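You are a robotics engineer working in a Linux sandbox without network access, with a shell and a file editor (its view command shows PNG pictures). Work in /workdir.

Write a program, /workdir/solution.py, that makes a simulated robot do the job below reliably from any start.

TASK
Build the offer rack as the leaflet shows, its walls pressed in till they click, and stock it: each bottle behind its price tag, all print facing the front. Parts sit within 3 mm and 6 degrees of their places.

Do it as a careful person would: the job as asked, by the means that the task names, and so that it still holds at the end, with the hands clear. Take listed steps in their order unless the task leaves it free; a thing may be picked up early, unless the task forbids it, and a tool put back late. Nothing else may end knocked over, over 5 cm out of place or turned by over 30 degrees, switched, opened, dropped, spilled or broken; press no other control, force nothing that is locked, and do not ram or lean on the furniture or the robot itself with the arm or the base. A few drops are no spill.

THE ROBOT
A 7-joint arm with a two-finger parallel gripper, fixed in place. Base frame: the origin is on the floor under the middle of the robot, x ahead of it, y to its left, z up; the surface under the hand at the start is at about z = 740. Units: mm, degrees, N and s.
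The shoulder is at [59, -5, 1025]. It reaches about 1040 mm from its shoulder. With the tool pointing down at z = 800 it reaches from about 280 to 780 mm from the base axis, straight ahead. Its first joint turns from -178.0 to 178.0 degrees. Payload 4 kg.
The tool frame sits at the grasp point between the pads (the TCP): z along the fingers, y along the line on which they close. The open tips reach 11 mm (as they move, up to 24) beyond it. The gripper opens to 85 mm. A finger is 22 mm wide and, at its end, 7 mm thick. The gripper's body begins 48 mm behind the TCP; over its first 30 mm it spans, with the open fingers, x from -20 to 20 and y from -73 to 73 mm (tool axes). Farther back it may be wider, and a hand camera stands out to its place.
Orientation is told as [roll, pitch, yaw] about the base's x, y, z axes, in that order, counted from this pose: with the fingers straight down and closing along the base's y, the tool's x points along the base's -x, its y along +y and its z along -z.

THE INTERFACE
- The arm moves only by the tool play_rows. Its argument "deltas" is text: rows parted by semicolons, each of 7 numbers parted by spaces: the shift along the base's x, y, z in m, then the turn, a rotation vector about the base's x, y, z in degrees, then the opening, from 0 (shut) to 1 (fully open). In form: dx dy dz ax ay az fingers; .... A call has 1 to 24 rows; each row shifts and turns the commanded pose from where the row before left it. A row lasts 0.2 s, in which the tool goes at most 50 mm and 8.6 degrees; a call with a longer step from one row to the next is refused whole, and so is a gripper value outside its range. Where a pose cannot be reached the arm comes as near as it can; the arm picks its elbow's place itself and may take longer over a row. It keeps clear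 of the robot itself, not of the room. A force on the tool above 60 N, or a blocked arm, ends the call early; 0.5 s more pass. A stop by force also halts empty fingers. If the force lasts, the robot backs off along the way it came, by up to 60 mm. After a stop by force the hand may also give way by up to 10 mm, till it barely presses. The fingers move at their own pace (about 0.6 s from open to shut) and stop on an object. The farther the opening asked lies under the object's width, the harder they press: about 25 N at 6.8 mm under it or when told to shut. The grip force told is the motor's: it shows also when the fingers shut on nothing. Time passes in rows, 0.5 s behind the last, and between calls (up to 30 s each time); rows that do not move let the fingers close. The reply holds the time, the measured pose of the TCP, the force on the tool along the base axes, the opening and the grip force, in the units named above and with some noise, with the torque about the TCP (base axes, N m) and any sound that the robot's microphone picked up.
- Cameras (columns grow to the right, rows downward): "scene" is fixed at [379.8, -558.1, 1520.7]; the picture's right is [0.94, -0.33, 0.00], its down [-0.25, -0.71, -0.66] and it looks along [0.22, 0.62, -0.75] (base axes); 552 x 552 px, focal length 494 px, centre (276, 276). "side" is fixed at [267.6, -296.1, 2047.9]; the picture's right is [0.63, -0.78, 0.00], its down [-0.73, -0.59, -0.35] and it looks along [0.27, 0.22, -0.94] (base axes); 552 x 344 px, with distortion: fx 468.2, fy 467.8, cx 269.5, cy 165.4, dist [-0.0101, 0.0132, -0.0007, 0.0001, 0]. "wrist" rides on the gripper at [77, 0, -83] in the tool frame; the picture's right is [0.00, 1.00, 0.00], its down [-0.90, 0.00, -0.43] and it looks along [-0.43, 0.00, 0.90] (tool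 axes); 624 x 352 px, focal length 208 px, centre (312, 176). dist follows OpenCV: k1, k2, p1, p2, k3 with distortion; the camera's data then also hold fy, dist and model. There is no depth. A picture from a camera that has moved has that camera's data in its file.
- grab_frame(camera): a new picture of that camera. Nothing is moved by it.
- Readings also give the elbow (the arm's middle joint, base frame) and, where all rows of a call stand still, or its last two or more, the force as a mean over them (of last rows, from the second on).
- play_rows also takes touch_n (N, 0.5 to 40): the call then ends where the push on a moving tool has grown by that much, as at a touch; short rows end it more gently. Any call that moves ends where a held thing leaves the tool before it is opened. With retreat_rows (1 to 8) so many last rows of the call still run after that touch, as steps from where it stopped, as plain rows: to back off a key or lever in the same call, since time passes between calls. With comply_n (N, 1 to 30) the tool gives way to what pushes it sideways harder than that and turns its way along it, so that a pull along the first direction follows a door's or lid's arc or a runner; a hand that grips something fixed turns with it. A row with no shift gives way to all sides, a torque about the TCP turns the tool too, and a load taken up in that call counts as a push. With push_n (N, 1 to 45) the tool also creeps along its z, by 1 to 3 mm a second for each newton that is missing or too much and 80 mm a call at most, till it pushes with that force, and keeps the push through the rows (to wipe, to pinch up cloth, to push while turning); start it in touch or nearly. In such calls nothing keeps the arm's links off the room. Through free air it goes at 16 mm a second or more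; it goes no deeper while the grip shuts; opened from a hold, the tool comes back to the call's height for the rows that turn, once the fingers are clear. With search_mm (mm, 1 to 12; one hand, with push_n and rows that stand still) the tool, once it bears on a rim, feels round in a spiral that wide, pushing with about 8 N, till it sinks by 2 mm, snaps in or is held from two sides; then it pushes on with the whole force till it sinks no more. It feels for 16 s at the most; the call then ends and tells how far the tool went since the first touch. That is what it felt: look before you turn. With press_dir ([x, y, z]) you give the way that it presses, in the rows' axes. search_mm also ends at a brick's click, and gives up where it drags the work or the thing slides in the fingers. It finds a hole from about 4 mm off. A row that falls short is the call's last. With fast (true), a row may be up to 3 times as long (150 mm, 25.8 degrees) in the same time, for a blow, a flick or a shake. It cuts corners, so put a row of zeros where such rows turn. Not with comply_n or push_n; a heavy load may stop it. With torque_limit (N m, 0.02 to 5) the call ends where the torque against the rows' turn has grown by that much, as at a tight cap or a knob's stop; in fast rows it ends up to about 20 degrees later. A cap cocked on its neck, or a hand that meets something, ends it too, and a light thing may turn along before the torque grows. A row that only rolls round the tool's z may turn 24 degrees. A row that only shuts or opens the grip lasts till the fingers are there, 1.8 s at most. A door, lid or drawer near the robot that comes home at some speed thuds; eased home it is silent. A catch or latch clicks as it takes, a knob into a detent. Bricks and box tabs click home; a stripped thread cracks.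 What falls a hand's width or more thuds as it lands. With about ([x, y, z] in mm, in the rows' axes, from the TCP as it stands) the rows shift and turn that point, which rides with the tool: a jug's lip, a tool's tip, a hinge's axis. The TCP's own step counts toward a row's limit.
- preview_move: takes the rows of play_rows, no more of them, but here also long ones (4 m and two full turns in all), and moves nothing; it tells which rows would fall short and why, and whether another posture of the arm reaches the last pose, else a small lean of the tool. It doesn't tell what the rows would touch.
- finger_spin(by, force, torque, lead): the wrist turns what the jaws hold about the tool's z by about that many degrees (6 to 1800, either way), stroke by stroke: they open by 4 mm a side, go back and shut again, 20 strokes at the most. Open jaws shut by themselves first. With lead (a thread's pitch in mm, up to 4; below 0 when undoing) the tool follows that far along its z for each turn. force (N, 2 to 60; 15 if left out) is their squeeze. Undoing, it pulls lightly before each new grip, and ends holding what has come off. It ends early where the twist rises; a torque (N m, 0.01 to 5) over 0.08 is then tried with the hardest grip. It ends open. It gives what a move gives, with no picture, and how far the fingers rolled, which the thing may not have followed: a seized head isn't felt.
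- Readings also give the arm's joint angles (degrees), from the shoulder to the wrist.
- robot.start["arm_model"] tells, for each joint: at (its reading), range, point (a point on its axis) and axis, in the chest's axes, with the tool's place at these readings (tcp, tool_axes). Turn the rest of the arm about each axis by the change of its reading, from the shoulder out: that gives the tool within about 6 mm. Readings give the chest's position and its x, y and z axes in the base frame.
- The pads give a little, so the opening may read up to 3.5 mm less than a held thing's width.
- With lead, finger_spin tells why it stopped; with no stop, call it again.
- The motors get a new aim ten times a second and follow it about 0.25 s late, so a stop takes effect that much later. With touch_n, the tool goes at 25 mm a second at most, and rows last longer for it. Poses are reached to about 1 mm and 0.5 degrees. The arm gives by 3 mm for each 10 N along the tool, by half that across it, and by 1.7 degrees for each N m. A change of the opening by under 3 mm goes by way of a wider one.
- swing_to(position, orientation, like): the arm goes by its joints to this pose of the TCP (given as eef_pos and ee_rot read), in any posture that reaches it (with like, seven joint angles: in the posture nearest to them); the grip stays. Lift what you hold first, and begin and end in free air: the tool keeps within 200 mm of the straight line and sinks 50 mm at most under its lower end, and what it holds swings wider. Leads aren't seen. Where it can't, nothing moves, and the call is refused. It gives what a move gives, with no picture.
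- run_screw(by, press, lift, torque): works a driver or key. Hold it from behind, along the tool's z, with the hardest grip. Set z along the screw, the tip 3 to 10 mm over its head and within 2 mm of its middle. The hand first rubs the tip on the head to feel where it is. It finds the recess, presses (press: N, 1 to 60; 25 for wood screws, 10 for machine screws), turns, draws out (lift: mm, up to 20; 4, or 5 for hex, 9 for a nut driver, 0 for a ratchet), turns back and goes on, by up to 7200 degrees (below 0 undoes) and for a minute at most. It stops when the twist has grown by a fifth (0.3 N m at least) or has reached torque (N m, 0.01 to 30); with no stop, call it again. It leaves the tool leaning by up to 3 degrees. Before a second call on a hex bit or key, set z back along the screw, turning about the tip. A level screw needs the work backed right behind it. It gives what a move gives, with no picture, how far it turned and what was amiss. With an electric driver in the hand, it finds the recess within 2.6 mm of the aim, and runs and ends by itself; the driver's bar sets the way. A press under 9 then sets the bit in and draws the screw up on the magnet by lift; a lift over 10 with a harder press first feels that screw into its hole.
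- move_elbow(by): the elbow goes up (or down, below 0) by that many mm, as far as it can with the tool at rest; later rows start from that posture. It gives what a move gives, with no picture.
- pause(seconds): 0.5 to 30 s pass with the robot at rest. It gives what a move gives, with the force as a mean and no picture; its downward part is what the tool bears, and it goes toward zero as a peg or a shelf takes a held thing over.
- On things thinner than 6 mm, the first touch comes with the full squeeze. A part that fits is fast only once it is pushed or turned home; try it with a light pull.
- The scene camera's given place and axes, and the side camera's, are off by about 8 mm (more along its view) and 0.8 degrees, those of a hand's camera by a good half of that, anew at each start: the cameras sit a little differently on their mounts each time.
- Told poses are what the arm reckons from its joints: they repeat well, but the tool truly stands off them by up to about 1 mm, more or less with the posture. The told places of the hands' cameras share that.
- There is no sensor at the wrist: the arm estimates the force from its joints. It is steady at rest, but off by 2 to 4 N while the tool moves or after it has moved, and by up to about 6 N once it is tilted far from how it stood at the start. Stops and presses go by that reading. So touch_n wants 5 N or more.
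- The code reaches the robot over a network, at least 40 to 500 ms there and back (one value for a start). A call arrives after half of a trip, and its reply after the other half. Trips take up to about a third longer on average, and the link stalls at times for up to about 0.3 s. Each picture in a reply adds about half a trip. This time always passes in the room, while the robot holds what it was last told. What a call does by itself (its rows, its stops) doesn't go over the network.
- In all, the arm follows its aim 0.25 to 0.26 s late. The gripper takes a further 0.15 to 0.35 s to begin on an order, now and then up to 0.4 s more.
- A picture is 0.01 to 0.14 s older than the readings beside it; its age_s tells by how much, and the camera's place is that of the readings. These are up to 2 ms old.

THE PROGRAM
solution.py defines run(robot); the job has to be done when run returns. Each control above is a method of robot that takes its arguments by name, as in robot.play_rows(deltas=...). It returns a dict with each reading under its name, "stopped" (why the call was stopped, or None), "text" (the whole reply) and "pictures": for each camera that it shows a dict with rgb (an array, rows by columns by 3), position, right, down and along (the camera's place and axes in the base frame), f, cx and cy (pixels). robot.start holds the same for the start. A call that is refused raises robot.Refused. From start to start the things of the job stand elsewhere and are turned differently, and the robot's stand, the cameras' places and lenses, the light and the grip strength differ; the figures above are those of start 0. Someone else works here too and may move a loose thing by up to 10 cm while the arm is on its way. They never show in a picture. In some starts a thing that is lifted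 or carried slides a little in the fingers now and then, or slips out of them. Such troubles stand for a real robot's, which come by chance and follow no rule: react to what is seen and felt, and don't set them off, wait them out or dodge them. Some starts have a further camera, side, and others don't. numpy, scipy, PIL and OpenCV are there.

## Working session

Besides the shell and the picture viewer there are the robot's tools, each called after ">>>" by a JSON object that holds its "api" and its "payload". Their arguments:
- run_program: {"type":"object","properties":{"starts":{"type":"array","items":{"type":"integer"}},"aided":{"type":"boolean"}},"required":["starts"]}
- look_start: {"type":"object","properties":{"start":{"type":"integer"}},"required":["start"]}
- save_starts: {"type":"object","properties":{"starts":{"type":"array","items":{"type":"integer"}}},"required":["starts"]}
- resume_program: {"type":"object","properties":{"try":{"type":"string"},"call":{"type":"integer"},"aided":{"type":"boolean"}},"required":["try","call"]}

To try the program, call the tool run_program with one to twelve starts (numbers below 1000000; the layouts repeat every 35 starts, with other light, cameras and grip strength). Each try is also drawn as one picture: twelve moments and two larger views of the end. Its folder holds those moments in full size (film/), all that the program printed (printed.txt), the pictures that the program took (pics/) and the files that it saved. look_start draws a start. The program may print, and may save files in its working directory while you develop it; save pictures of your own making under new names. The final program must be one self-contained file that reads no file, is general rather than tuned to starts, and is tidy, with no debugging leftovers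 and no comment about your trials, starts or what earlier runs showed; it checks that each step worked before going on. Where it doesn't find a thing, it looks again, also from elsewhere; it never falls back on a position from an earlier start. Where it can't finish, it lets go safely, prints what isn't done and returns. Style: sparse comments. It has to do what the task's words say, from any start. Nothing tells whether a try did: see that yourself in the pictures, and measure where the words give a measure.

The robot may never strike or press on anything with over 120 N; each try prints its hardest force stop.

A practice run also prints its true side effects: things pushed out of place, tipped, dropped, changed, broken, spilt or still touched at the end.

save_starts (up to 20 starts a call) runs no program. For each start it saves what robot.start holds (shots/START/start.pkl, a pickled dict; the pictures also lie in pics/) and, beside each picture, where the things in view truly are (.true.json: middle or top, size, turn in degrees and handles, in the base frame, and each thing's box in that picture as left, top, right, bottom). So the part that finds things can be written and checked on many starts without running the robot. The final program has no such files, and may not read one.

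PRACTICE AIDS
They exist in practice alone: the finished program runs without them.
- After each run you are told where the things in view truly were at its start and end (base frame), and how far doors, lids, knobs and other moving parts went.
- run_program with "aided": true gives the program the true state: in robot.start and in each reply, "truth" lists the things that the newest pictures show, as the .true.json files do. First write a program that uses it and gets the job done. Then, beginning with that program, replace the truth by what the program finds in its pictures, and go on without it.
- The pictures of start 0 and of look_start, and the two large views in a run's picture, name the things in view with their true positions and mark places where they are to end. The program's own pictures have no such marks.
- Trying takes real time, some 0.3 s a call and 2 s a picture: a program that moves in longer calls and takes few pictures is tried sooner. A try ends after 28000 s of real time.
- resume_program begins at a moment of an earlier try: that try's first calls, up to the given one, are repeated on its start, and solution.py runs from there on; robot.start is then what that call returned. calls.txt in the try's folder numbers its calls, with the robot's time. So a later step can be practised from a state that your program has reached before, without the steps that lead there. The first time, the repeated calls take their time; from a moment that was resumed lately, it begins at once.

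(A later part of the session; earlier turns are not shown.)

```bash
cd /workdir && cat src/e_plan.py
```

```text
# ---------------------------------------------------------------- planning

HOVER = 42.0
SAG = 14.0
FOOT_GAP = 24.0
JOINT_SWEEP = np.array([1, 1, 0.7, 0.7, 0.4, 0.4, 0.2])
DRAWN_IN = (13, 0, 88, 0, 79)
EASY_REACH = 560.0
HOPELESS = 40.0


def strain(tool, gap, obstacles, lift=HOVER):
    """How hard it is for the hand to come down to this pose (inf: it cannot)."""
    cost, _ = posture(tool, tool.raised(lift))
    if not np.isfinite(cost) or hand_bottom(tool, gap) < TABLE + 5 or hand_bottom(tool, gap, 3) < TABLE + 16:
        return np.inf
    fingers, body = hand_clearance(tool, gap, obstacles), hand_clearance(tool, gap, obstacles, first=2)
    if fingers < 1 or body < 4:
        return np.inf
    return cost + 4 * max(0, 1 - fingers / 9) ** 2 + 12 * max(0, 1 - body / 24) ** 2


def backed(tool, by):
    return tool.shifted(-by * tool.R[:, 2])


def nearby(points, pose, radius=420):
    return points[np.hypot(*(points[:, :2] - pose.p[:2]).T) < radius]


@dataclass(frozen=True, eq=False)
class Pick:
    cost: float
    hold: Pose = None
    entry: Pose = None
    closing: Pose = None
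    gap: float = 0.0
    by_foot: bool = False


@dataclass(frozen=True, eq=False)
class Move:
    cost: float
    pick: Pick = None
    goal: Pose = None
    pedestal: Thing = None
    place: Pose = None
    nudge: bool = False
    stroke: np.ndarray = None


def tipped(pivot, angle):
    R = rot(0, angle)
    return Pose(pivot - R @ pivot, R)


def plan_pick(part, hold, obstacles):
    """A plate out of upright reach is met with a leaning hand and tipped into line with it."""
    shape, tool = part.shape, part.pose @ hold
    best = Pick(strain(tool, shape.open_gap, obstacles), hold, tool, tool, shape.open_gap)
    for aside in (0, -1.2, 1.2, -2.4, 2.4):
        if best.cost > 4 + aside ** 2:
            entry, gap = tool.shifted(aside * tool.R[:, 1]), shape.release_gap + 2
            best = min(best, Pick(strain(entry, gap, obstacles) + 2 + aside ** 2 / 2, hold, entry, entry, gap), key=COST)
    if best.cost <= 4 or isinstance(shape, Bottle) or not part.upright or abs(part.pose.p[2] - TABLE) > 5:
        return best
    toward = np.sign(part.pose.local(SHOULDER)[1])
    pinch = (shape.height - shape.bite / 2) * UP
    for lean in (10, 18, 26, 34, 42, -10, -18):
        cost = 2.5 + (lean / 17) ** 2
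        if cost >= best.cost:
            continue
        angle = -toward * lean
        entry = part.pose @ tipped(pinch, angle) @ hold
        gap = shape.thick + 15 + shape.bite * np.tan(np.radians(abs(lean)))
        cost += strain(entry, gap, obstacles)
        edge = np.array([0, -np.sign(angle) * shape.foot[1] / 2, 0])
        for pivot, extra in ((edge, 0), (pinch, 2)):
            if cost + extra < best.cost:
                leaning = part.pose @ tipped(pivot, angle)
                closing = leaning @ hold
                room = cKDTree(obstacles).query(leaning.apply(shape.skin))[0].min()
                if room > 9 and np.isfinite(strain(closing, gap, obstacles)):
                    best = Pick(cost + extra, hold, entry, closing, gap)
    return best


def best_move(shape, part, goals, at_start, at_goal, shunned=()):
    """The cheapest direct move that is unlike the shunned ones; with no part, only the goal's end counts."""
    best = Move(np.inf)
    for (hold, cost), goal in product(holds(shape), goals):
        if cost >= best.cost:
            break
        if not any(goal is move.goal and hold.near(move.pick.hold, np.inf, 35) for move in shunned):
            cost += strain(goal @ hold, shape.release_gap, at_goal, shape.lift)
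            if cost < best.cost:
                pick = plan_pick(part, hold, at_start) if part else Pick(0, hold)
                best = min(best, Move(cost + pick.cost, pick, goal), key=COST)
    return best


def waiting_pose(world, shape, goal):
    """Where the hand arrives over the rack: a bottle a little before its place, clear of the header board."""
    front = -world.plinth.pose.R[:, 1] * (shape.lift > HOVER)
    poses = [goal.raised(shape.lift).shifted(distance * front) for distance in (22, 14, 7, 0)]
    return next((pose for pose in poses if posture(goal, pose)[0] < posture(goal)[0] + 6), poses[-1])


def low_move(world, part, goals, at_start, at_goal):
    """The easiest direct move, or one nearly as easy if only that lets the part be carried low."""
    moves = []
    for _ in range(6):
        moves.append(move := best_move(part.shape, part, goals, at_start, at_goal, moves))
        if move.cost >= moves[0].cost + 4:
            break
        start, goal = move.pick.closing, move.goal @ move.pick.hold
        lifted, waiting = start.raised(HOVER), waiting_pose(world, part.shape, goal)
        route = Route(world, part.shape.width, part, move.pick.hold)
        if route.carry(lifted, posture(lifted, start)[1][0], waiting, posture(waiting, goal)[1][0]):
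            return move
    return moves[0]


def failures(world, part, tool):
    """How often a pose like this one has failed to move the part."""
    return sum(np.linalg.norm(middle - part.middle) < 12 and backed(tool, 25).near(backed(other, 25), 15, 360)
               for middle, other in world.fumbles)


def picks(world, part):
    """The ways in which a part can be taken where it is, easiest first."""
    near, options = nearby(world.obstacles(part), part.pose), []
    for hold, cost in holds(part.shape):
        if (part.pose @ hold).R[2, 2] < -0.4:
            pick = plan_pick(part, hold, near)
            options.append(replace(pick, cost=cost + pick.cost))
    for hold, cost in part.shape.foot_holds() if isinstance(part.shape, Plate) else ():
        tool = part.pose @ hold
        if tool.R[2, 2] < -0.5:
            options.append(Pick(cost + strain(tool.raised(4), FOOT_GAP, near), hold, tool, tool, FOOT_GAP, True))
    options = [replace(pick, cost=pick.cost + 9 * failures(world, part, pick.entry))
               for pick in options if np.isfinite(pick.cost)]
    return sorted((pick for pick in options if part.upright or np.isfinite(posture(backed(pick.entry, HOVER))[0])), key=COST)


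def free_spots(world, part):
    """Bare places on the table with room for the part, some way apart, easiest to reach first."""
    spots = world.bare_table(part.shape.radius + 6)
    spots = spots[cKDTree(world.obstacles(part)[:, :2]).query(spots)[0] > part.shape.radius + 12]
    spots = spots[np.argsort(abs(np.hypot(*spots.T) - EASY_REACH) + 0.6 * np.hypot(*(spots - part.pose.p[:2]).T))]
    while len(spots):
        yield spots[0]
        spots = spots[np.hypot(*(spots - spots[0]).T) > 45]


def rest_for(world, part, hold, then=None, drawback=lambda spot: 0):
    """The cost and pose of standing a part in this hold on the table, to be taken by the hold `then`."""
    shape, obstacles, best = part.shape, world.obstacles(part), (np.inf, None)
    spots = ((drawback(spot), spot) for spot in free_spots(world, part))
    for k, (extra, spot) in enumerate(islice((option for option in spots if np.isfinite(option[0])), 35)):
        near = nearby(obstacles, flat(*spot, 0))
        for rest in (flat(*spot, yaw) for yaw in range(0, 360, 20)):
            cost = extra + strain(rest @ hold, shape.open_gap, near)
            if then and cost < best[0]:
                cost += strain(rest @ then, shape.open_gap, near)
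            if cost < best[0] and world.in_working_space(backed(rest @ hold, HAND).p):
                best = cost, rest
        if best[0] < 0.4 * (k + 1):
            break
    return best


def perch(world, part, hold, bottle, spot):
    """The cost and pose of standing a plate that is held by its foot on the cap of a bottle at this spot."""
    near, best = nearby(world.obstacles(part, bottle), flat(*spot, 0)), (np.inf, None)
    above_cap = cKDTree(near[near[:, 2] > TABLE + Bottle.height + 3])
    x = hold.apply(tip_reach(FOOT) * UP)[0]
    for yaw in range(0, 360, 10):
        rest = flat(*spot, yaw, TABLE + Bottle.height) @ flat(np.sign(x) * BESIDE_CAP - x, 0, 0, 0)
        level = rest @ hold
        cost = posture(level, level.raised(30), backed(level, 40))[0]
        if cost < best[0] and world.in_working_space(backed(level, HAND).p):
            room = min(hand_clearance(level, FOOT_GAP, near), hand_clearance(backed(level, 40), FOOT_GAP, near),
                       above_cap.query(rest.apply(part.shape.skin))[0].min())
            cost += 12 * max(0, 1 - room / 24) ** 2
            if room > 5 and cost < best[0]:
                best = cost, rest
    return best


def plan_standing(world, part, then=None, **options):
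    """Stand a part on bare table. A lying plate is held by its foot, so it goes onto a cap, with room for a level hand."""
    best, tilts = Move(np.inf), set()
    for pick in picks(world, part):
        tilt = round(pick.hold.R[2, 0], 1)
        if pick.by_foot and pick.cost < best.cost:
            for bottle in world.pedestals:
                cost, rest = perch(world, part, pick.hold, bottle, bottle.pose.p[:2])
                best = min(best, Move(pick.cost + cost, pick, rest, bottle), key=COST)
        elif pick.cost < best.cost and tilt not in tilts and len(tilts) < 5:
            tilts.add(tilt)
            cost, rest = rest_for(world, part, pick.hold, then, **options)
            best = min(best, Move(pick.cost + cost, pick, rest), key=COST)
    return best


def pulls(world, part):
    """Shifts that crowd a lying part no more than it is, those into the open first. Crosswise, a bottle rolls a little way."""
    skin, obstacles, rolls = part.skin[::2], world.obstacles(part), isinstance(part.shape, Bottle)
    level = (obstacles[:, 2] > skin[:, 2].min() + 3) & (obstacles[:, 2] < skin[:, 2].max() + 14)
    others, table = cKDTree(obstacles[level, :2]), cKDTree(world.bare_table(20))
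    crowd, off_table = (others.query(skin[:, :2])[0] < 7).sum(), table.query(part.middle[:2])[0]
    options = []
    for heading in range(0, 360, 90 if rolls else 20):
        across = rolls and heading % 180 > 0
        for distance in range(10, 21 if across else 250, 10):
            shift = rot(2, bearing(part.pose.R[:, 2]) + heading) @ (distance, 0, 0)
            gaps, middle = others.query((skin + shift)[:, :2])[0], (part.middle + shift)[:2]
            if (gaps < 7).sum() > 1.2 * crowd or table.query(middle)[0] > max(off_table, 10):
                break
            if distance % (20 if across else 40) == 0:
                cost = distance / 80 + abs(np.hypot(*middle) - EASY_REACH) / 70 - min(gaps.min(), 60) / 20
                options.append((cost, shift, across))
    return [option[1:] for option in sorted(options, key=FIRST)]


def presses(part):
    """Poses in which the shut fingertips hover just over a lying part, each with a measure of how poor it is."""
    shape = part.shape
    spots = product((0, -0.5, 0.5) if shape.clicks else (0,), (0.5, 0.3, 0.7))
    for (x, z), lean, heading, roll in product(spots, (0, 22, 42), range(0, 360, 45), (0, 90, 180, 270)):
        if lean or not roll:
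            R = rot(2, bearing(part.pose.R[:, 2]) + heading) @ rot(1, lean) @ rot(2, roll) @ TOOL_DOWN
            top = part.pose.apply(np.array([x * shape.radius, 0, z * shape.height])) + (shape.width / 2 + 10) * UP
            tool = Pose(top - tip_reach(0) * R[:, 2], R)
            yield tool.raised(top[2] - hand_bottom(tool, 0)), (lean / 25) ** 2 + abs(x) + 3 * abs(z - 0.5)


def plan_drag(world, part):
    """Pull a lying part along under the shut fingertips, if possible to where it is easily taken."""
    here, near, best = part.pose, nearby(world.obstacles(part), part.pose, 600), Move(np.inf)
    tools = [(cost + strain(tool, 0, near) + 6 * failures(world, part, tool), tool) for tool, cost in presses(part)]
    tools = [option for option in sorted(tools, key=FIRST)[:30] if np.isfinite(option[0])]
    for rank, (shift, rolls) in enumerate(pulls(world, part)[:16] if tools else ()):
        if rank / 2 + tools[0][0] >= best.cost:
            break
        lead, stroke = -shift / 2 * rolls, shift * (1 + rolls)
        cost, tool = min(((cost + sum(strain(tool.shifted(lead + share * stroke), 0, near) for share in (0.3, 0.6, 1))
                           + posture(tool.shifted(lead), tool.shifted(lead + stroke))[0], tool)
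                          for cost, tool in tools), key=FIRST)
        part.pose = here.shifted(shift)
        cost = (cost + rank) / 2 + min([pick.cost for pick in picks(world, part)] + [HOPELESS])
        best = min(best, Move(cost, Pick(0, entry=tool.shifted(lead)), part.pose, stroke=stroke), key=COST)
        part.pose = here
    return best


def plan_move(world, part, place):
    """Straight to the place, or first to where it can be taken in a better hold."""
    shape, obstacles = part.shape, world.obstacles(part)
    almost = world.place_near(part, 13, 20)
    goals = [world.plinth.pose @ way for way in ([almost] if almost else ways(shape, place))]
    at_start, at_goal = nearby(obstacles, part.pose), nearby(obstacles, goals[0])
    if part.upright or almost:
        move = best_move(shape, part, goals, at_start, at_goal) if almost else low_move(world, part, goals, at_start, at_goal)
        move = replace(move, place=move.goal and world.plinth.pose.inverse() @ move.goal, nudge=bool(almost))
        if move.cost < 6 or almost and move.pick:
            return move
    put = best_move(shape, None, goals, None, at_goal)
    stand = plan_standing(world, part, put.pick and put.pick.hold)
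    if part.upright:
        return min(move, replace(stand, cost=stand.cost + put.cost + 5), key=COST)
    if min((pick.cost for pick in picks(world, part)), default=np.inf) < 9:
        return stand
    drag = plan_drag(world, part)
    return drag if drag.cost + 4 < stand.cost else stand


def clearings(world, part):
    """Other things whose move may let the hand get on with this part, each with the planner of that move."""
    outline = cKDTree(part.skin[:, :2])

    def gap(thing):
        return outline.query(thing.skin[:, :2])[0].min()

    def crowding(spot):
        return 0 if outline.query(spot)[0] > 175 else np.inf

    for pick in [pick for pick in picks(world, part) if pick.by_foot][:1]:
        for bottle in world.pedestals:
            yield bottle, partial(plan_standing, world, bottle,
                                  drawback=lambda spot: crowding(spot) + perch(world, part, pick.hold, bottle, spot)[0])
    for thing in sorted(world.loose, key=gap):
        if thing is not part and gap(thing) < 110:
            planner = partial(plan_standing, drawback=crowding) if thing.upright else plan_drag
            yield thing, partial(planner, world, thing)


def placing_costs(world, plinth):
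    """How hard each step is with the plinth at this pose."""
    around = nearby(world.obstacles(world.plinth, *world.seated), plinth)
    rack = plinth.apply(PLINTH.skin)
    for shape, place in STEPS:
        if not world.part_at(place):
            yield best_move(shape, None, ways(shape, plinth @ place), None, np.vstack([around, rack])).cost
        rack = np.vstack([rack, (plinth @ place).apply(shape.skin)])


def plinth_holds(world):
    """Holds with one fingertip in the middle pocket and one in a side pocket, or on a wall."""
    if not world.seated:
        for x, flip, tilt in product((-29.5, 29.5), (90, 270), (0, 10, -10)):
            R = rot(0, tilt) @ rot(2, flip) @ TOOL_DOWN
            tip = np.array([x, 7.5, PLINTH_TOP - 6.5 + 11 * abs(R[1, 2])])
            yield Pose(tip - tip_reach(46) * R[:, 2], R), 51.5, 46, (tilt / 10) ** 2
    for wall in world.seated:
        if wall.shape in (FENCE, DIVIDER):
            for hold, cost in holds(wall.shape)[:30]:
                yield wall.place @ hold, wall.shape.open_gap, wall.shape.thick, cost


def plan_shift(world):
    """(hold, gap, width, pose) to slide the plinth to if some place is beyond reach, else None."""
    here = world.plinth.pose
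    if max(placing_costs(world, here), default=0) < 11:
        return None
    obstacles = world.obstacles(world.plinth, *world.seated)
    tree, table = cKDTree(obstacles[:, :2]), cKDTree(world.bare_table(4))
    room = min(14.0, tree.query(here.apply(PLINTH.skin)[:, :2])[0].min() - 1)
    inward = bearing(SHOULDER - here.p)
    grips = list(plinth_holds(world))
    for reach in (44, 75, 110):
        best = (np.inf, None)
        for heading, turn in product((0, 35, -35, 65, -65), (0, 22, -22)):
            step = np.r_[rot(2, inward + heading) @ (reach, 0, 0), 0, 0, turn]
            way = np.vstack([here.stepped(step * t).apply(PLINTH.skin)[:, :2] for t in (0.3, 0.6, 1)])
            there = here.stepped(step)
            outline = there.apply(PLINTH.skin)
            fresh = box_distance_each(here.local(outline)) > 15
            if tree.query(way)[0].min() < room or table.query(outline[fresh, :2])[0].max(initial=0) > 18:
                continue
            grip_cost, grip = min(
                ((cost + strain(here @ hold, gap, obstacles) + strain(there @ hold, gap, obstacles),
                  (hold, gap, width)) for hold, gap, width, cost in grips),
                key=FIRST, default=(np.inf, None))
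            total = grip_cost + abs(turn) / 8
            for cost in placing_costs(world, there):
                total += cost if cost < 11 else np.inf
                if total >= best[0]:
                    break
            if total < best[0]:
                best = (total, grip + (there,))
        if best[1]:
            return best[1]
    return None


def box_distance_each(points):
    return np.hypot(*np.maximum(abs(points[:, :2]) - np.divide(PLINTH.size, 2), 0).T)


def sight(tool, points, normals, blockers):
    """How well the wrist camera sees each of these points of a surface."""
    camera = tool @ CAMERA
    x, y, depth = camera.local(points).T
    clear = (abs(x) < 1.3 * depth) & (-0.75 * depth < y) & (y < 0.08 * depth)
    for thing in blockers:
        eye = thing.pose.local(camera.p)
        rays = thing.pose.local(points) - eye
        for solid in thing.shape.solids:
            clear &= solid.hit(eye, rays) > 0.98
    return clear * np.maximum(dot(normals, unit(camera.p - points)), 0) * np.minimum(200 / depth, 1.1) ** 2


def viewpoints(world, thing, near):
    """Free poses, if possible like the pose `near`, of which each adds most to what is seen of the thing."""
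    shape, obstacles = thing.shape, nearby(world.obstacles(), thing.pose, 600)
    points, areas, paints = (part[:150] for part in shape.patches)
    weights = np.ones(len(points))
    if isinstance(shape, Bottle) and world.over_rack(thing.middle):
        weights += 6 * (paints == shape.colour) * (points[:, 2] < 55) * (points[:, 1] < -14)
    points, normals = thing.pose.apply(points), unit(areas) @ thing.pose.R.T
    blockers = [other for other in world.others(thing)
                if np.linalg.norm(other.middle - thing.middle) < 170 + other.shape.radius]
    q_near = posture(near)[1][0]
    outward = rot(2, bearing(thing.middle))
    level = rot(2, bearing(-near.R[:, 0])) @ TOOL_DOWN
    leans = [outward @ rot(1, lean) @ outward.T for lean in (0, -22, 18)]
    turns = [near.R] + [lean @ rot(2, turn) @ level for lean in leans for turn in range(0, 360, 45)]
    offsets = (35, 75, 110), (35, -75, 110), (25, 120, 90), (25, -120, 90), (35, 0, 120), (-15, 60, 130), (-15, -60, 130)
    options = []
    for R, offset, further in product(turns, offsets, (0, 65)):
        tool = Pose(thing.middle - R @ np.add(offset, (0, 0, further + max(0, shape.height / 2 - 35))), R)
        q, cost = postures(tool)
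        options.append(((cost + abs(q - q_near) @ JOINT_SWEEP / 25).min(), tool))
    options.sort(key=FIRST)
    free = ((cost, tool) for cost, tool in options if cost < 16 and hand_bottom(tool, 85) > TABLE + 50
            and hand_clearance(tool, 85, obstacles) > 22)
    options = [(cost, tool, sight(tool, points, normals, blockers)) for cost, tool in islice(free, 120)]
    seen = np.zeros(len(points))
    while options:
        gains = [np.average(np.sqrt(seen + more), weights=weights) - 0.022 * cost for cost, _, more in options]
        _, tool, more = options[np.argmax(gains)]
        seen += more
        options = [option for option in options if np.linalg.norm((option[1] @ CAMERA).p - (tool @ CAMERA).p) > 70]
        yield tool


class Route:
    """Finds a clear way for the hand and what it holds, with room for that to sag in the fingers."""

    def __init__(self, world, gap, part=None, hold=None):
        self.obstacles, self.table, self.gap, self.part = world.obstacles(part), world.table, gap, part
        self.tree = cKDTree(self.obstacles)
        self.load = np.zeros((0, 3))
        if part:
            skin = part.shape.skin
            self.load = hold.local(np.vstack([skin, skin[skin[:, 2] < 12] - SAG * UP]))[::3]

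    def danger(self, tool):
        """How bad it would be to lose the part here: the higher, the farther it goes, and maybe off the table."""
        height, inland = self.bottom(tool) - TABLE + SAG, self.table.shape.inland(tool.apply(self.load.mean(0)))
        spread = 55 + 0.1 * height if isinstance(self.part.shape, Bottle) else 18 + 0.2 * height
        return height / HOVER + 25 * np.exp(min(-inland / spread, 0.7))

    def bottom(self, tool):
        return tool.apply(self.load)[:, 2].min(initial=hand_bottom(tool, self.gap))

    def clearance(self, tool):
        load = self.tree.query(tool.apply(self.load), distance_upper_bound=60)[0].min(initial=60)
        return min(load, hand_clearance(tool, self.gap, self.obstacles), self.bottom(tool) - TABLE)

    def clear(self, tools, margin):
        """The margin holds throughout, save where an end of the way is itself tighter."""
        run = np.cumsum([0] + [np.linalg.norm(a.p - b.p) for a, b in zip(tools, tools[1:])])
        need = np.minimum(0.6 * self.clearance(tools[0]) + 0.15 * np.maximum(run - 40, 0), margin)
        need = np.minimum(0.6 * self.clearance(tools[-1]) + 0.15 * np.maximum(run[-1] - run - 40, 0), need)
        coarse_first = sorted(range(len(tools)), key=lambda k: -(k & -k))
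        return all(self.clearance(tools[k]) >= need[k] for k in coarse_first)

    def line_clear(self, a, b, margin=12):
        step = a.step_to(b)
        samples = int(np.linalg.norm(step[:3]) / 12 + np.linalg.norm(step[3:]) / 5) + 2
        return self.clear([a.stepped(step * t) for t in np.linspace(0, 1, samples)], margin)

    def exits(self, tool):
        """Ways from this pose into open air, shortest first; each is a list of poses."""
        frame = 38 * rot(2, bearing(tool.p - SHOULDER))
        tight, limit = min(14.0, 0.85 * self.clearance(tool)), np.nan_to_num(posture(tool)[0], posinf=8) + 7
        lean = np.cross(tool.R[:, 2], -UP)
        order = count()
        queue, seen = [(0.0, next(order), (0, 0, 0, 0), [])], set()
        while queue and len(seen) < 900:
            cost, _, cell, way = heappop(queue)
            if cell in seen:
                continue
            pose = tool.stepped(np.r_[frame @ cell[:3], 8 * cell[3] * unit(lean)])
            if way and (posture(*way[1:][-1:], pose)[0] > limit or self.clearance(pose) < tight):
                seen.add(cell)
                continue
            if way and not self.line_clear(way[-1], pose):
                continue
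            seen.add(cell)
            way = way + [pose]
            if self.bottom(pose) > TABLE + 108 and self.clearance(pose) > 16:
                yield way
            for step in product((-1, 0, 1), (-1, 0, 1), (0, 1), range(1 + (8 * cell[3] + 5 < tool.lean))):
                length = np.hypot(*step[:2]) + 0.35 * step[2] + 1.5 * step[3]
                heappush(queue, (cost + length, next(order), tuple(np.add(cell, step)), way))

    def shortened(self, way):
        far = next((k for k in range(len(way) - 1, 1, -1) if self.line_clear(way[0], way[k])), 1)
        return way[:1] + (self.shortened(way[far:]) if len(way) > 1 else [])

    def lifts(self, tools, shifts):
        """By how much each tool, at each shift, must rise to pass over all. Near the way's ends less margin will do."""
        top = np.zeros(GROUND.shape[:2], np.float32)
        np.maximum.at(top, cells_under(self.obstacles), self.obstacles[:, 2])
        discs = (cv2.getStructuringElement(cv2.MORPH_ELLIPSE, (2 * n + 1,) * 2) for n in (1, 2, 3, 4))
        floors = np.array([cv2.dilate(top, disc) + len(disc) * CELL / 2 for disc in discs]).clip(TABLE + HOVER - SAG)
        ends = [(end.p, 0.8 * self.clearance(end)) for end in (tools[0], tools[-1])]
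        body = np.vstack([self.load, hand_points(self.gap)])
        for tool in tools:
            margin = np.min([tight + 0.15 * np.hypot(*(tool.p + shifts - p)[:, :2].T) for p, tight in ends], 0)
            points = tool.apply(body) + shifts[:, None]
            grade = np.clip(margin // CELL - 1, 0, 3).astype(int)[:, None]
            yield (floors[(grade, *cells_under(points))] - points[..., 2]).max(1)

    def skim(self, spine, awkward):
        """The risk and the poses of a way beside this one that keeps low, round things rather than over them."""
        start, goal = spine[0], spine[-1]
        shifts = np.arange(-6, 7)[:, None] * 26 * unit(np.cross(UP, goal.p - start.p))
        first, last = (0, 6), (len(spine) - 1, 6)
        lifts = np.array(list(self.lifts(spine, shifts)))
        lifts[first] = lifts[last] = 0
        limit = min(max(awkward(start), awkward(goal)), 12) + 5
        queue, ways = [(0.0, first, None)], {None: []}
        while queue and last not in ways:
            cost, cell, before = heappop(queue)
            if cell in ways:
                continue
            pose = spine[cell[0]].shifted(shifts[cell[1]]).raised(lifts[cell])
            way = ways[before] + [pose]
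            z = max(pose.p[2] for pose in way[-2:])
            if any(awkward(pose.raised(z - pose.p[2]) if z > pose.p[2] + 2 else pose) > limit for pose in way[-2:]):
                continue
            ways[cell] = way
            risk = self.danger(pose)
            for step in (1, -1), (1, 0), (1, 1), (0, -1), (0, 1):
                to = cell[0] + step[0], cell[1] + step[1]
                if to[0] < len(spine) and 0 <= to[1] < len(shifts):
                    climb = abs(spine[to[0]].p[2] + lifts[to] - pose.p[2])
                    heappush(queue, (cost + risk * np.hypot(*step) + climb / 12, to, cell))
        if last in ways:
            heights = maximum_filter1d([pose.p[2] for pose in ways[last]], 3)
            way = [start, *(pose.raised(z - pose.p[2]) for pose, z in zip(ways[last], heights)), goal]
            if all(awkward(b) < limit + 3 and self.line_clear(a, b) for a, b in pairwise(way)):
                return cost, way[1:]
        return np.inf, None

    def carry(self, start, q_start, goal, q_goal):
        """A low way for the held part, with the wrist turning early or late; or None."""
        def awkward(pose):
            """Rows leave the elbow to the robot, so the way must suit it upright."""
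            return postures(pose)[1][len(SWIVELS) * (q_start[5] < 0)]

        spines = []
        for share in (0.05, 0.45, 0.9):
            turned = np.r_[(q_start + share * (q_goal - q_start))[:6], q_goal[6]]
            qs = *sweep(q_start, turned)[1:], *sweep(turned, q_goal)[1:-1]
            spines.append([start, *(forward(q)[0] for q in qs), goal])
        return min((self.skim(spine, awkward) for spine in spines), key=FIRST)[1]

    def swing_clear(self, qa, qb):
        tools = [forward(q)[0] for q in sweep(qa, qb)]
        return min(map(self.bottom, tools)) > TABLE + 100 and self.clear(tools, 32)

    def find(self, start, q_start, goal, q_goal):
        """(poses to rise by, joint angles to swing through, poses to come down by), as low as is safe."""
        outs, ins = self.exits(start), self.exits(goal)
        out, into = next(outs, None), next(ins, None)
        for height in (0, 140, 175, 210, 245, 280):
            while out and self.bottom(out[-1]) < TABLE + height:
                out = next(outs, None)
            while into and self.bottom(into[-1]) < TABLE + height:
                into = next(ins, None)
            if not out or not into:
                break
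            path = [nearest_posture(out[-1], q_start) if out[1:] else q_start, nearest_posture(into[-1], q_goal)]
            if self.swing_clear(*path):
                return self.shortened(out), path, self.shortened(into)[::-1]
        ends = [self.draw_in(start, q_start), self.draw_in(goal, q_goal)]
        if None in ends or not self.swing_clear(ends[0][2], ends[1][2]):
            return None
        return ends[0][0], [*ends[0][1:], *ends[1][:0:-1]], ends[1][0][::-1]

    def draw_in(self, tool, like):
        """A way out and on to a posture high up near the robot."""
        for way in islice(self.exits(tool), 150):
            q = nearest_posture(way[-1], like) if way[1:] else like
            hub = np.r_[q[0], DRAWN_IN, q[6]]
            if self.swing_clear(q, hub):
                return self.shortened(way), q, hub
        return None


def sweep(qa, qb):
    return np.linspace(qa, qb, int(abs(qb - qa) @ JOINT_SWEEP / 2.5) + 3)


def nearest_posture(tool, like):
    q, cost = postures(tool)
    return q[np.argmin(abs(q - like).sum(1) + np.where(np.isfinite(cost), cost, 1e4))]
```

```bash
cd /workdir && cat src/c_kin.py src/f_arm.py
```

```text
# ---------------------------------------------------------------- arm and hand model

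SHOULDER = np.array([60.0, 0.0, 1024.7])
UPPER_ARM, FOREARM, HAND = 420.8, 314.4, 309.5
CAMERA = Pose(np.array([77.0, 0, -83]), rot(1, -25.5) @ rot(2, 90))
JOINT_LIMITS = np.array([175, 126, 175, 145, 175, 117, 175.0])
JOINT_COMFORT = np.array([20, 20, 20, 8, 20, 14, 20.0])
SWIVELS = np.array([0, 12, -12, 25, -25, 38, -38, 52, -52, 66, -66.0])


def forward(q):
    """Tool pose and elbow place at the joint angles q."""
    upper = rot(2, q[0]) @ rot(1, q[1])
    fore = upper @ rot(2, -q[2]) @ rot(1, q[3])
    tool = fore @ rot(2, -q[4]) @ rot(1, q[5]) @ rot(2, 180 - q[6])
    elbow = SHOULDER + UPPER_ARM * upper[:, 2]
    return Pose(elbow + FOREARM * fore[:, 2] + HAND * tool[:, 2], tool), elbow


@lru_cache(maxsize=256)
def postures(pose):
    """Joint angles for each elbow swivel and wrist side, and how awkward they are (inf: out of range)."""
    reach = pose.p - HAND * pose.R[:, 2] - SHOULDER
    span = np.linalg.norm(reach)
    if not 200 < span < UPPER_ARM + FOREARM - 4:
        return np.zeros((2 * len(SWIVELS), 7)), np.full(2 * len(SWIVELS), np.inf)
    line = reach / span
    side = unit(np.cross(UP, line))
    along = (span ** 2 + UPPER_ARM ** 2 - FOREARM ** 2) / (2 * span)
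    a = np.radians(SWIVELS)[:, None]
    elbow = along * line + np.sqrt(UPPER_ARM ** 2 - along ** 2) * (np.cos(a) * np.cross(line, side) + np.sin(a) * side)

    def aim(v):
        return np.degrees([np.arctan2(v[:, 1], v[:, 0]), np.arccos(np.clip(unit(v)[:, 2], -1, 1))])

    q1, q2 = aim(elbow)
    frame = rot(2, q1) @ rot(1, q2)
    q3, q4 = aim(np.einsum("nij,ni->nj", frame, reach - elbow))
    frame = frame @ rot(2, q3) @ rot(1, q4)
    q5, q6 = aim(pose.R[:, 2] @ frame)
    frame = frame @ rot(2, q5) @ rot(1, q6)
    q7, _ = aim(pose.R[:, 0] @ frame)
    q = np.r_[np.c_[q1, q2, -q3, q4, -q5, q6, wrap(180 - q7)], np.c_[q1, q2, -q3, q4, wrap(180 - q5), -q6, wrap(-q7)]]
    room, bend = JOINT_LIMITS - abs(q), abs(q[:, 5])
    cost = (np.tile(SWIVELS, 2) / 45) ** 2 + 4 * (np.maximum(0, 1 - room / JOINT_COMFORT) ** 2).sum(1)
    cost += 4 * np.maximum(0, 1 - bend / 30) ** 2 + 4 * np.maximum(0, 1 - q[:, 3] / 35) ** 2
    cost += (q[:, 4] / 120) ** 4 + 1.5 * (q[:, 5] < 0)
    return q, np.where((room.min(1) > 3) & (bend > 8), cost, np.inf)


def posture(*poses):
    """One elbow place that serves all the poses: (awkwardness, joint angles for each)."""
    qs, costs = map(np.array, zip(*map(postures, poses)))
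    cost = costs.max(0)
    cost[abs(np.diff(qs, axis=0)).max((0, 2), initial=0) > 60] = np.inf
    best = cost.argmin()
    return cost[best], qs[:, best]


def tip_reach(gap):
    return 24 - 57.15 * (1 - np.sqrt(1 - ((gap / 2 - 5) / 57.15) ** 2))


def hand_boxes(gap):
    """Boxes (low corner, high corner) in the tool frame; y stands for both sides."""
    tip, g = tip_reach(gap), gap / 2
    return np.array([
        [(-11, g, tip - 38), (11, g + 13, tip)],
        [(-15, g, tip - 52), (15, g + 30, tip - 38)],
        [(-20, 6, -58), (20, min(g + 43, 74), tip - 50)],
        [(-20, 0, -95), (20, 74, -58)],
        [(-20, 0, -105), (20, 43, -48)],
        [(-38, 0, -270), (38, 38, -103)],
        [(-59, 0, -123), (-30, 20, -84)],
        [(35, 0, -128), (102, 17, -83)],
        [(30, 0, -170), (82, 47, -143)],
        [(-48, 0, -355), (48, 48, -262)],
    ])


def hand_points(gap):
    half = np.vstack([np.array(list(product(*(np.linspace(a, b, int((b - a) / 16) + 2) for a, b in zip(*corners)))))
                      for corners in hand_boxes(gap)])
    return np.vstack([half, half * (1, -1, 1)])


def box_distance(boxes, points):
    outside = np.maximum(np.maximum(boxes[:, :1] - points, points - boxes[:, 1:]), 0)
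    return np.sqrt((outside ** 2).sum(2).min(initial=1e6))


def hand_clearance(tool, gap, points, first=0):
    """Least distance from the hand to the points; far ones count as 60 mm."""
    p = tool.local(points)
    p[:, 1] = abs(p[:, 1])
    near = (p[:, 1] < 135) & (abs(p[:, 0] - 20) < 145) & (p[:, 2] < 85)
    return min(60.0, box_distance(hand_boxes(gap)[first:], p[near]))


def hand_bottom(tool, gap, first=0):
    boxes, up = hand_boxes(gap)[first:], tool.R[2]
    lowest = np.minimum(boxes[:, 0] * up, boxes[:, 1] * up)
    lowest[:, 1] = -boxes[:, 1, 1] * abs(up[1])
    return tool.p[2] + lowest.sum(1).min()


# ---------------------------------------------------------------- arm control


class Mishap(Exception):
    """A step did not go as planned; it may be tried again."""


class Arm:
    def __init__(self, robot):
        self.robot, self.reply = robot, robot.start
        self.aim, self.gap = self.pose, 85.0
        self.part = self.hold = self.width = self.origin = None
        self.clicked = False

    @property
    def pose(self):
        turn = Rotation.from_euler("xyz", self.reply["ee_rot"], degrees=True).as_matrix()
        return Pose(np.array(self.reply["eef_pos"], float), turn @ TOOL_DOWN)

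    @property
    def joints(self):
        return np.array(self.reply["joint angles"], float)

    @property
    def opening(self):
        return float(self.reply["finger_gap"])

    def holding(self, width):
        return max(1.2, width - 6) < self.opening < width + 3

    def note(self, reply):
        self.reply, part = reply, self.part
        self.clicked |= any(word in str(reply.get("heard", "")) for word in ("snap", "click"))
        if reply["stopped"]:
            self.aim = self.pose
        if part:
            part.pose = self.pose @ self.hold.inverse()
            if not self.holding(self.width):
                self.part = None
                just_lifted = part.pose.near(self.origin, HOVER + 10, 10)
                part.pose = self.origin if just_lifted else flat(*part.pose.p[:2], part.pose.yaw)
                raise Mishap(f"the {part.shape.name} slipped out of the fingers")

    def rows(self, steps, **options):
        text = ";".join(" ".join(f"{v:.6f}" for v in (*step[:3] / 1000, *step[3:], self.gap / 85)) for step in steps)
        self.note(self.robot.play_rows(deltas=text, **options))
        return self.reply["stopped"]

    def still(self, rows=1, **options):
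        return self.rows([np.zeros(6)] * rows, **options)

    def grip(self, gap):
        if abs(gap - self.gap) >= 3:
            self.gap = gap
            self.still()

    def follow(self, way, pace=36, **options):
        """Straight from pose to pose; returns why the arm stopped early, if it did."""
        steps = []
        for a, b in pairwise([self.aim, *way]):
            step = a.step_to(b)
            rows = int(max(np.linalg.norm(step[:3]) / pace, np.linalg.norm(step[3:]) / min(pace, 8))) + 1
            steps += [step / rows] * rows
        for k in range(0, len(steps), 24):
            self.aim = reduce(Pose.stepped, steps[k:k + 24], self.aim)
            if self.rows(steps[k:k + 24], **options) or not self.near(self.aim, 12, 6):
                self.aim = self.pose
                return self.reply["stopped"] or "fell short"
        return None

    def slide(self, goal, pace=36, **options):
        return self.follow([goal], pace, **options)

    def near(self, goal, distance=2.0, angle=1.2):
        return self.pose.near(goal, distance, angle)

    def go(self, goal, pace=36):
        """Straight to the goal through free air."""
        for _ in range(3):
            stopped = self.slide(goal, pace)
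            if self.near(goal):
                return
            self.aim = self.pose
            if stopped and np.linalg.norm(self.reply["force"]) > 15:
                break
        if not self.near(goal, 6, 4):
            raise Mishap("the arm fell short of its pose")

    def approach(self, goal, stages, force, away=UP):
        """Feel the way to the goal, making up for the arm's own error at each stage; returns how far off it ends."""
        error = np.zeros(3)
        for distance in stages:
            if distance < (self.pose.p - goal.p) @ away - 2:
                if self.slide(goal.shifted(distance * away - error), 4, touch_n=force):
                    break
                error = self.pose.p - self.aim.p
                error = np.clip(error - away * (error @ away), -1.5, 1.5)
        return (self.pose.p - goal.p) @ away

    def press(self, force, **options):
        stopped = self.still(5, push_n=force, press_dir=[0, 0, -1], **options)
        self.aim = self.pose
        return stopped or ""

    def resists_pull(self):
        return bool(self.slide(self.aim.raised(6), 2, touch_n=8))

    def withdraw(self, by, away=UP):
        self.slide(self.aim.shifted(by * away), 14)
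        self.aim = self.aim if self.near(self.aim) else self.pose

    def jump(self, goal, like):
        orientation = roll_pitch_yaw(goal.R @ TOOL_DOWN)
        reply = self.robot.swing_to(position=goal.p.tolist(), orientation=orientation, like=like.tolist())
        self.aim = goal
        self.note(reply)

    def swing(self, qa, qb, goal=None, depth=0):
        """By the joints from qa to qb, in shorter hops where the robot refuses a long one."""
        goal = goal or forward(qb)[0]
        try:
            self.jump(goal, qb)
        except self.robot.Refused:
            if depth == 3:
                self.go(goal)
            else:
                self.swing(qa, (qa + qb) / 2, None, depth + 1)
                self.swing((qa + qb) / 2, qb, goal, depth + 1)

    def rise(self, route, goal, q_goal):
        """Go up till the swing is clear from the posture that the arm has truly taken; returns the rest of the way."""
        for _ in range(5):
            way = route.find(self.aim, self.joints, goal, q_goal)
            if way is None:
                break
            out, path, into = way
            for pose in out[1:]:
                self.go(pose)
            if not out[1:] or abs(self.joints - path[0]).max() < 8:
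                return path, into
            if route.swing_clear(self.joints, path[1]):
                return [self.joints, *path[1:]], into
        raise Mishap("no clear way was found")

    def travel(self, goal, world, then=None):
        """To any pose by a clear way, in a posture that also suits the pose `then`."""
        cost, qs = posture(goal, then or goal)
        if not np.isfinite(cost):
            cost, qs = posture(goal)
        if not np.isfinite(cost):
            raise Mishap("a pose is out of reach")
        route = Route(world, min(85.0, self.opening), self.part, self.hold)
        step = self.aim.step_to(goal)
        if (abs(qs[0] - self.joints).max() < 32 and np.linalg.norm(step[:2]) < 170
                and route.line_clear(self.aim, goal)):
            return self.go(goal)
        if way := self.part and route.carry(self.aim, self.joints, goal, qs[0]):
            if not self.follow(way) and self.near(goal, 10, 6):
                return self.go(goal)
            self.aim = self.pose
        path, into = self.rise(route, goal, qs[0])
        for k in range(1, len(path)):
            self.swing(path[k - 1], path[k], into[0] if k == len(path) - 1 else None)
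        for pose in into:
            if not self.near(pose):
                self.go(pose)
```

```bash
cd /workdir && cat src/g_job.py
```

```text
# ---------------------------------------------------------------- the job

# Survey poses: distance and bearing from the base, height, turn about the tool, outward tilt.
SURVEY = ((450, 17, 1060, -28, 0), (450, 48, 1060, -28, 0), (450, -14, 1060, -28, 0),
          (690, -6, 1070, 180, 12), (690, 18, 1070, 180, 12), (690, 42, 1070, 180, 12))
WIDER_SURVEY = ((600, 60, 1060, -90, 0), (600, 32, 1060, -90, 0), (600, 4, 1060, -90, 0),
                (520, -28, 1060, -90, 0), (400, 0, 1040, 180, -8), (400, 38, 1040, 180, -8))
TRIES = 44


def survey_pose(distance, heading, height, turn, tilt):
    return Pose(rot(2, heading) @ (distance, 0, height), rot(2, heading) @ rot(1, -tilt) @ rot(2, turn) @ TOOL_DOWN)


def poses_over_plinth(world):
    """The plinth seen with the hand turned four ways tells how the camera sits on its mount."""
    middle = world.plinth.pose.p
    frame, route = flat(*middle[:2], bearing(middle)), Route(world, 85)
    for turn, x, y in ((180, -40, -50), (90, 0, -10), (-90, -80, 20), (-25, -30, 60)):
        poses = (frame @ Pose(np.array([x - tilt, y, height]), rot(1, -tilt) @ rot(2, turn) @ TOOL_DOWN)
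                 for height, tilt in product((170, 215, 260), (8, 25, -10)))
        yield from islice((pose for pose in poses if posture(pose)[0] < 4 and route.clearance(pose) > 30), 1)


class Job:
    def __init__(self, robot):
        self.robot, self.arm, self.world = robot, Arm(robot), World()
        self.lost, self.calibrated, self.doubts, self.alarms = True, False, [], []
        self.tries, self.placings, self.misses = Counter(), Counter(), defaultdict(lambda: np.zeros(3))

    def travel(self, goal, then=None):
        self.arm.travel(goal, self.world, then)

    # ------------------------------------------------------------ looking

    def look(self):
        picture = self.robot.grab_frame(camera="wrist")["pictures"]["wrist"]
        return self.world.view(picture, self.arm.pose, self.arm.opening)

    def views_from(self, poses):
        for pose in poses:
            try:
                self.travel(pose)
            except Mishap:
                continue
            self.arm.grip(85)
            yield self.look()

    def survey(self):
        """Find everything from high up, and from further places if something is missing."""
        world = self.world
        views = self.doubts + list(self.views_from(survey_pose(*place) for place in SURVEY))
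        if not views or world.find_all(views):
            views += self.views_from(survey_pose(*place) for place in WIDER_SURVEY)
            if not views or PLINTH in world.find_all(views):
                raise Mishap("the plinth was not found")
        if not self.calibrated:
            views += self.views_from(poses_over_plinth(world))
            world.calibrate(views)
            world.find_all(views)
            self.calibrated = True

    def confirm(self, views, thing):
        """Measure the thing afresh, and make sure that nothing else in sight has been moved."""
        world = self.world
        gone = world.vanished(views[-1:], self.arm.part)
        if world.over_rack(thing.middle) and not world.track_rack(views):
            gone.append(world.plinth)
        if thing is not world.plinth and not world.track(views, thing):
            gone.append(thing)
        for lost in gone:
            # An alarm that two surveys have not borne out is not heeded again.
            if sum(shape is lost.shape and np.linalg.norm(point - lost.middle) < 10 for shape, point in self.alarms) < 2:
                self.alarms.append((lost.shape, lost.middle))
                self.doubts = self.doubts[-1:] + views[-1:] * (self.arm.part is None)
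                raise Mishap(f"the {lost.shape.name} is not where it was")

    def examine(self, thing, near):
        """Measure a thing from two sides, a fallen one from three, and from more till a label has been read."""
        views = []
        for view in self.views_from(islice(viewpoints(self.world, thing, near), 5)):
            views.append(view)
            if len(views) > 2 - thing.upright:
                self.confirm(views, thing)
                if self.world.turn_by_label(views, thing):
                    break
        return views

    # ------------------------------------------------------------ handling

    def take(self, part, pick, views):
        """Close the fingers on the part."""
        arm, planned = self.arm, part.pose
        away = UP if part.upright else -pick.entry.R[:, 2]
        arm.grip(pick.gap)
        self.travel(pick.entry.shifted(HOVER * away), pick.closing)
        self.confirm(views + [self.look()], part)
        entry, closing = (part.pose @ planned.inverse() @ pose for pose in (pick.entry, pick.closing))
        if not arm.near(entry.shifted(HOVER * away), 8, 10):
            raise Mishap(f"the {part.shape.name} has shifted")
        self.doubts = []
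        arm.go(entry.shifted(HOVER * away))
        stages, force = ((15, -5), 5) if pick.by_foot else ((15, 0), 9)
        if arm.approach(entry, stages, force, away) > 5:
            arm.withdraw(HOVER, away)
            raise Mishap(f"the fingers met something above the {part.shape.name}")
        if pick.closing is not pick.entry:
            arm.slide(closing, 6)
        width = FOOT if pick.by_foot else part.shape.width
        arm.grip(min(width + 7, pick.gap))
        arm.grip(0)
        if not arm.holding(width):
            arm.grip(pick.gap)
            arm.withdraw(HOVER, away)
            self.world.blanks += [part.middle] * (part.upright and not self.world.over_rack(part.middle))
            raise Mishap(f"the fingers missed the {part.shape.name}")
        hold = pick.hold @ Pose(closing.local(arm.pose.p) * (1, 0, 1), np.eye(3))
        arm.part, arm.hold, arm.width, arm.origin, part.askew = part, hold, width, part.pose, False

    def let_go(self, pose, gap, away=UP):
        arm = self.arm
        arm.part.pose, arm.part = pose, None
        arm.grip(gap)
        arm.withdraw(HOVER, away)

    def stand(self, rest, pedestal=None):
        """Stand the held part on the table or on a bottle's cap."""
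        arm, world = self.arm, self.world
        goal = rest @ arm.hold
        self.travel(goal.raised(30 if pedestal else HOVER), goal)
        if arm.approach(goal, (22, -35), 5) > arm.part.shape.bite + 2:
            world.clutter = np.vstack([world.clutter, rest.apply(arm.part.shape.skin)])
            arm.withdraw(20)
            raise Mishap(f"something is in the way of the {arm.part.shape.name}")
        self.let_go(rest, arm.width + 13, -goal.R[:, 2] if pedestal else UP)

    def drag(self, part, move):
        """Press on a lying part with the shut fingers and pull it along."""
        arm, touch = self.arm, move.pick.entry
        arm.grip(0)
        self.travel(touch.raised(HOVER), touch)
        self.doubts = []
        arm.approach(touch, (10, -25), 5)
        arm.slide(arm.aim.shifted(move.stroke), 7, push_n=8, press_dir=[0, 0, -1])
        arm.aim, part.pose = arm.pose, move.goal
        arm.withdraw(HOVER)

    def carry_to(self, place):
        """Bring the held part over its place in the rack."""
        arm, world, shape = self.arm, self.world, self.arm.part.shape
        goal = world.plinth.pose @ place @ arm.hold
        self.travel(waiting_pose(world, shape, goal), goal)
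        self.confirm([self.look()], world.plinth)
        arm.go((world.plinth.pose @ place @ arm.hold).raised(shape.lift))

    def put(self, place):
        """Lower the held part into its place and let go of it there."""
        arm, part = self.arm, self.arm.part
        shape, pose = part.shape, self.world.plinth.pose @ place
        goal = pose @ arm.hold
        arm.clicked = False
        if isinstance(shape, Bottle):
            home = arm.approach(goal, (22, 6, -12), 6) < shape.bite + 1
        else:
            home = self.insert(goal, shape)
        if not home:
            arm.slide(goal.raised(shape.lift + SAG), 8)
            raise Mishap(f"the {shape.name} did not go into its place")
        self.let_go(pose, shape.release_gap)
        part.place = place if shape.clicks else None

    def insert(self, goal, shape):
        """Feel a foot into its pocket, and press a wall till it clicks; False if it does not go home."""
        arm, too_high = self.arm, FOOT + SAG + 5
        if shape is DIVIDER:
            # Its end must miss the top of the fence, so it keeps a little towards the header board.
            behind = goal.shifted(self.world.plinth.pose.R[:, 1])
            height = arm.approach(behind, (FOOT + 34, FOOT + 16), 7)
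            goal = height > too_high and self.dab(behind, height) or goal
        height = arm.approach(goal, (FOOT + 16, FOOT + 3, -6), 7)
        if arm.clicked or height > too_high:
            return arm.clicked
        within = height < FOOT / 2
        if not within and shape is HEADER:
            within = bool(self.dab(goal, height))
        if not (within or arm.clicked):
            within = "sank" in arm.press(14 if shape.clicks else 9, search_mm=4) or arm.pose.p[2] - goal.p[2] < FOOT / 2
        if not shape.clicks or arm.clicked:
            return within or arm.clicked
        for force in (14, 20, 26) if within else ():
            if not arm.clicked:
                arm.press(force)
        arm.press(2)
        return arm.clicked or arm.resists_pull()

    def dab(self, goal, rim):
        """The point near the aim at which the wall gets past the rim, or None. Rubbed about, it would only tilt."""
        arm = self.arm
        for radius, heading in product((1.8, 3.4), (90, 270, 0, 180, 45, 225, 135, 315)):
            spot = goal.shifted(self.world.plinth.pose.R @ rot(2, heading) @ (radius, 0, 0))
            arm.slide(goal.raised(rim + 7), 4)
            if arm.approach(spot, (rim + 5, rim - 14), 7) < rim - 4.5 or arm.clicked:
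                return spot
        return None

    def put_away(self):
        """Free the hand: stand the part on bare table, or else put it back, or else down right here."""
        arm = self.arm
        for last_resort in (False, False, True):
            try:
                if arm.part:
                    self.stand(not last_resort and rest_for(self.world, arm.part, arm.hold)[1] or arm.origin)
            except Exception as mishap:
                print(mishap)
        if arm.part:
            arm.approach(arm.aim, (-400,), 5)
            self.let_go(arm.part.pose, arm.width + 13)

    def shift_plinth(self):
        """Slide the plinth nearer if some place on it is beyond the arm."""
        arm, world = self.arm, self.world
        shift = plan_shift(world)
        if shift is None:
            return
        hold, gap, width, there = shift
        arm.grip(gap)
        self.travel((world.plinth.pose @ hold).raised(75), world.plinth.pose @ hold)
        self.confirm([self.look()], world.plinth)
        grip = world.plinth.pose @ hold
        arm.go(grip.raised(30))
        if arm.approach(grip, (12, 0), 8) < 3:
            arm.grip(0)
            if arm.holding(width):
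                arm.slide(there @ hold, 5)
                world.move_rack(there)
            arm.grip(gap)
        arm.withdraw(75)
        self.confirm([self.look()], world.plinth)

    # ------------------------------------------------------------ the steps

    def choose(self, shape, place):
        """The part to work on, and the hand's likely pose at it. One that is under way comes first."""
        world = self.world
        parts = [thing for thing in world.loose if thing.shape is shape]
        if not parts:
            self.tries[shape, place] += TRIES // 5
            raise Mishap(f"no {shape.name} was found")
        for part in parts:
            if world.over_rack(part.middle) or part.pose.p[2] > TABLE + 60:
                return part, self.arm.aim
        move, part = min(((plan_move(world, part, place), part) for part in parts), key=lambda option: option[0].cost)
        return part, move.pick.entry if move.pick else self.arm.aim

    def accept(self, part, placings):
        """Take a tag or bottle as done if it is seen in its place. Each correction allows it a little more."""
        if isinstance(part.shape, Bottle):
            part.place = self.world.place_near(part, min(1.6 + 0.12 * placings, 2.8), min(2.6 + 0.35 * placings, 5.4))
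        elif not part.shape.clicks:
            part.place = self.world.place_near(part, 4, 8)
        return part.place

    def perform(self, part, move, views):
        arm, world = self.arm, self.world
        if not move.pick:
            self.doubts = views
            raise Mishap(f"the {part.shape.name} cannot be reached")
        world.fumbles.append((part.middle, move.pick.entry))
        if move.stroke is not None:
            return self.drag(part, move)
        self.take(part, move.pick, views)
        world.fumbles.clear()
        if not move.nudge:
            arm.withdraw(HOVER)
            if not move.place:
                return self.stand(move.goal, move.pedestal)
            self.carry_to(move.place)
        elif not arm.resists_pull():
            arm.slide((world.plinth.pose @ move.place @ arm.hold).raised(max(6, part.pose.p[2] - move.goal.p[2])), 2, touch_n=8)
        self.put(move.place)

    def advance(self, shape, place):
        """Bring a part one move nearer to this place, or else clear the way for it."""
        world = self.world
        part, near = self.choose(shape, place)
        views = self.examine(part, near)
        if views and self.accept(part, self.placings[place]):
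            return
        move = plan_move(world, part, place)
        if views and not move.pick and self.accept(part, TRIES):
            return
        if move.pedestal:
            self.examine(move.pedestal, move.pick.entry)
            move = plan_move(world, part, place)
        for thing, plan in clearings(world, part) if move.cost >= HOPELESS else ():
            if (clearing := plan()).cost < HOPELESS:
                views = self.examine(thing, clearing.pick.entry)
                return self.perform(thing, plan(), views)
        if move.nudge and move.pick and isinstance(shape, Bottle):
            if self.placings[place] > 1:
                self.misses[place] += 0.7 * (world.plinth.pose.local(part.pose.p) - move.place.p) * (1, 1, 0)
            move = replace(move, place=move.place.shifted(-self.misses[place].clip(-2, 2)))
        self.perform(part, move, views)
        self.placings[place] += bool(move.place)

    def recover(self):
        """Free the hand and find everything again."""
        if self.world.things:
            self.put_away()
            self.arm.withdraw(25)
        self.survey()
        self.lost = False
        if all(thing.upright and not self.world.over_rack(thing.middle) for thing in self.world.loose):
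            self.shift_plinth()

    def open_steps(self):
        return [(shape, place) for shape, place in STEPS if not self.world.part_at(place)]

    def complete(self):
        """Work through the open steps in their order; False if one of them will not succeed."""
        while steps := self.open_steps():
            self.tries[steps[0]] += 1
            if self.tries[steps[0]] > TRIES:
                return False
            try:
                self.recover() if self.lost else self.advance(*steps[0])
            except Exception as mishap:
                print(mishap)
                self.lost = True
        return True

    def check(self, place):
        """Look at a tag or bottle once more, and take it as loose again if it has been put out of place."""
        part = self.world.part_at(place)
        try:
            self.examine(part, self.arm.aim)
            self.accept(part, self.placings[place] + 5)
        except Exception as mishap:
            print(mishap)
            part.place, self.lost = None, True

    def run(self):
        for shape, place in STEPS:
            if self.complete() and not shape.clicks:
                self.check(place)
        self.complete()
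        try:
            self.put_away()
            self.travel(survey_pose(*SURVEY[0]))
        except Exception as mishap:
            print(mishap)
        missing = [shape.name for shape, _ in self.open_steps()]
        print("Not in place: " + ", ".join(missing) if missing else "The rack is built and stocked.")


def run(robot):
    Job(robot).run()
```

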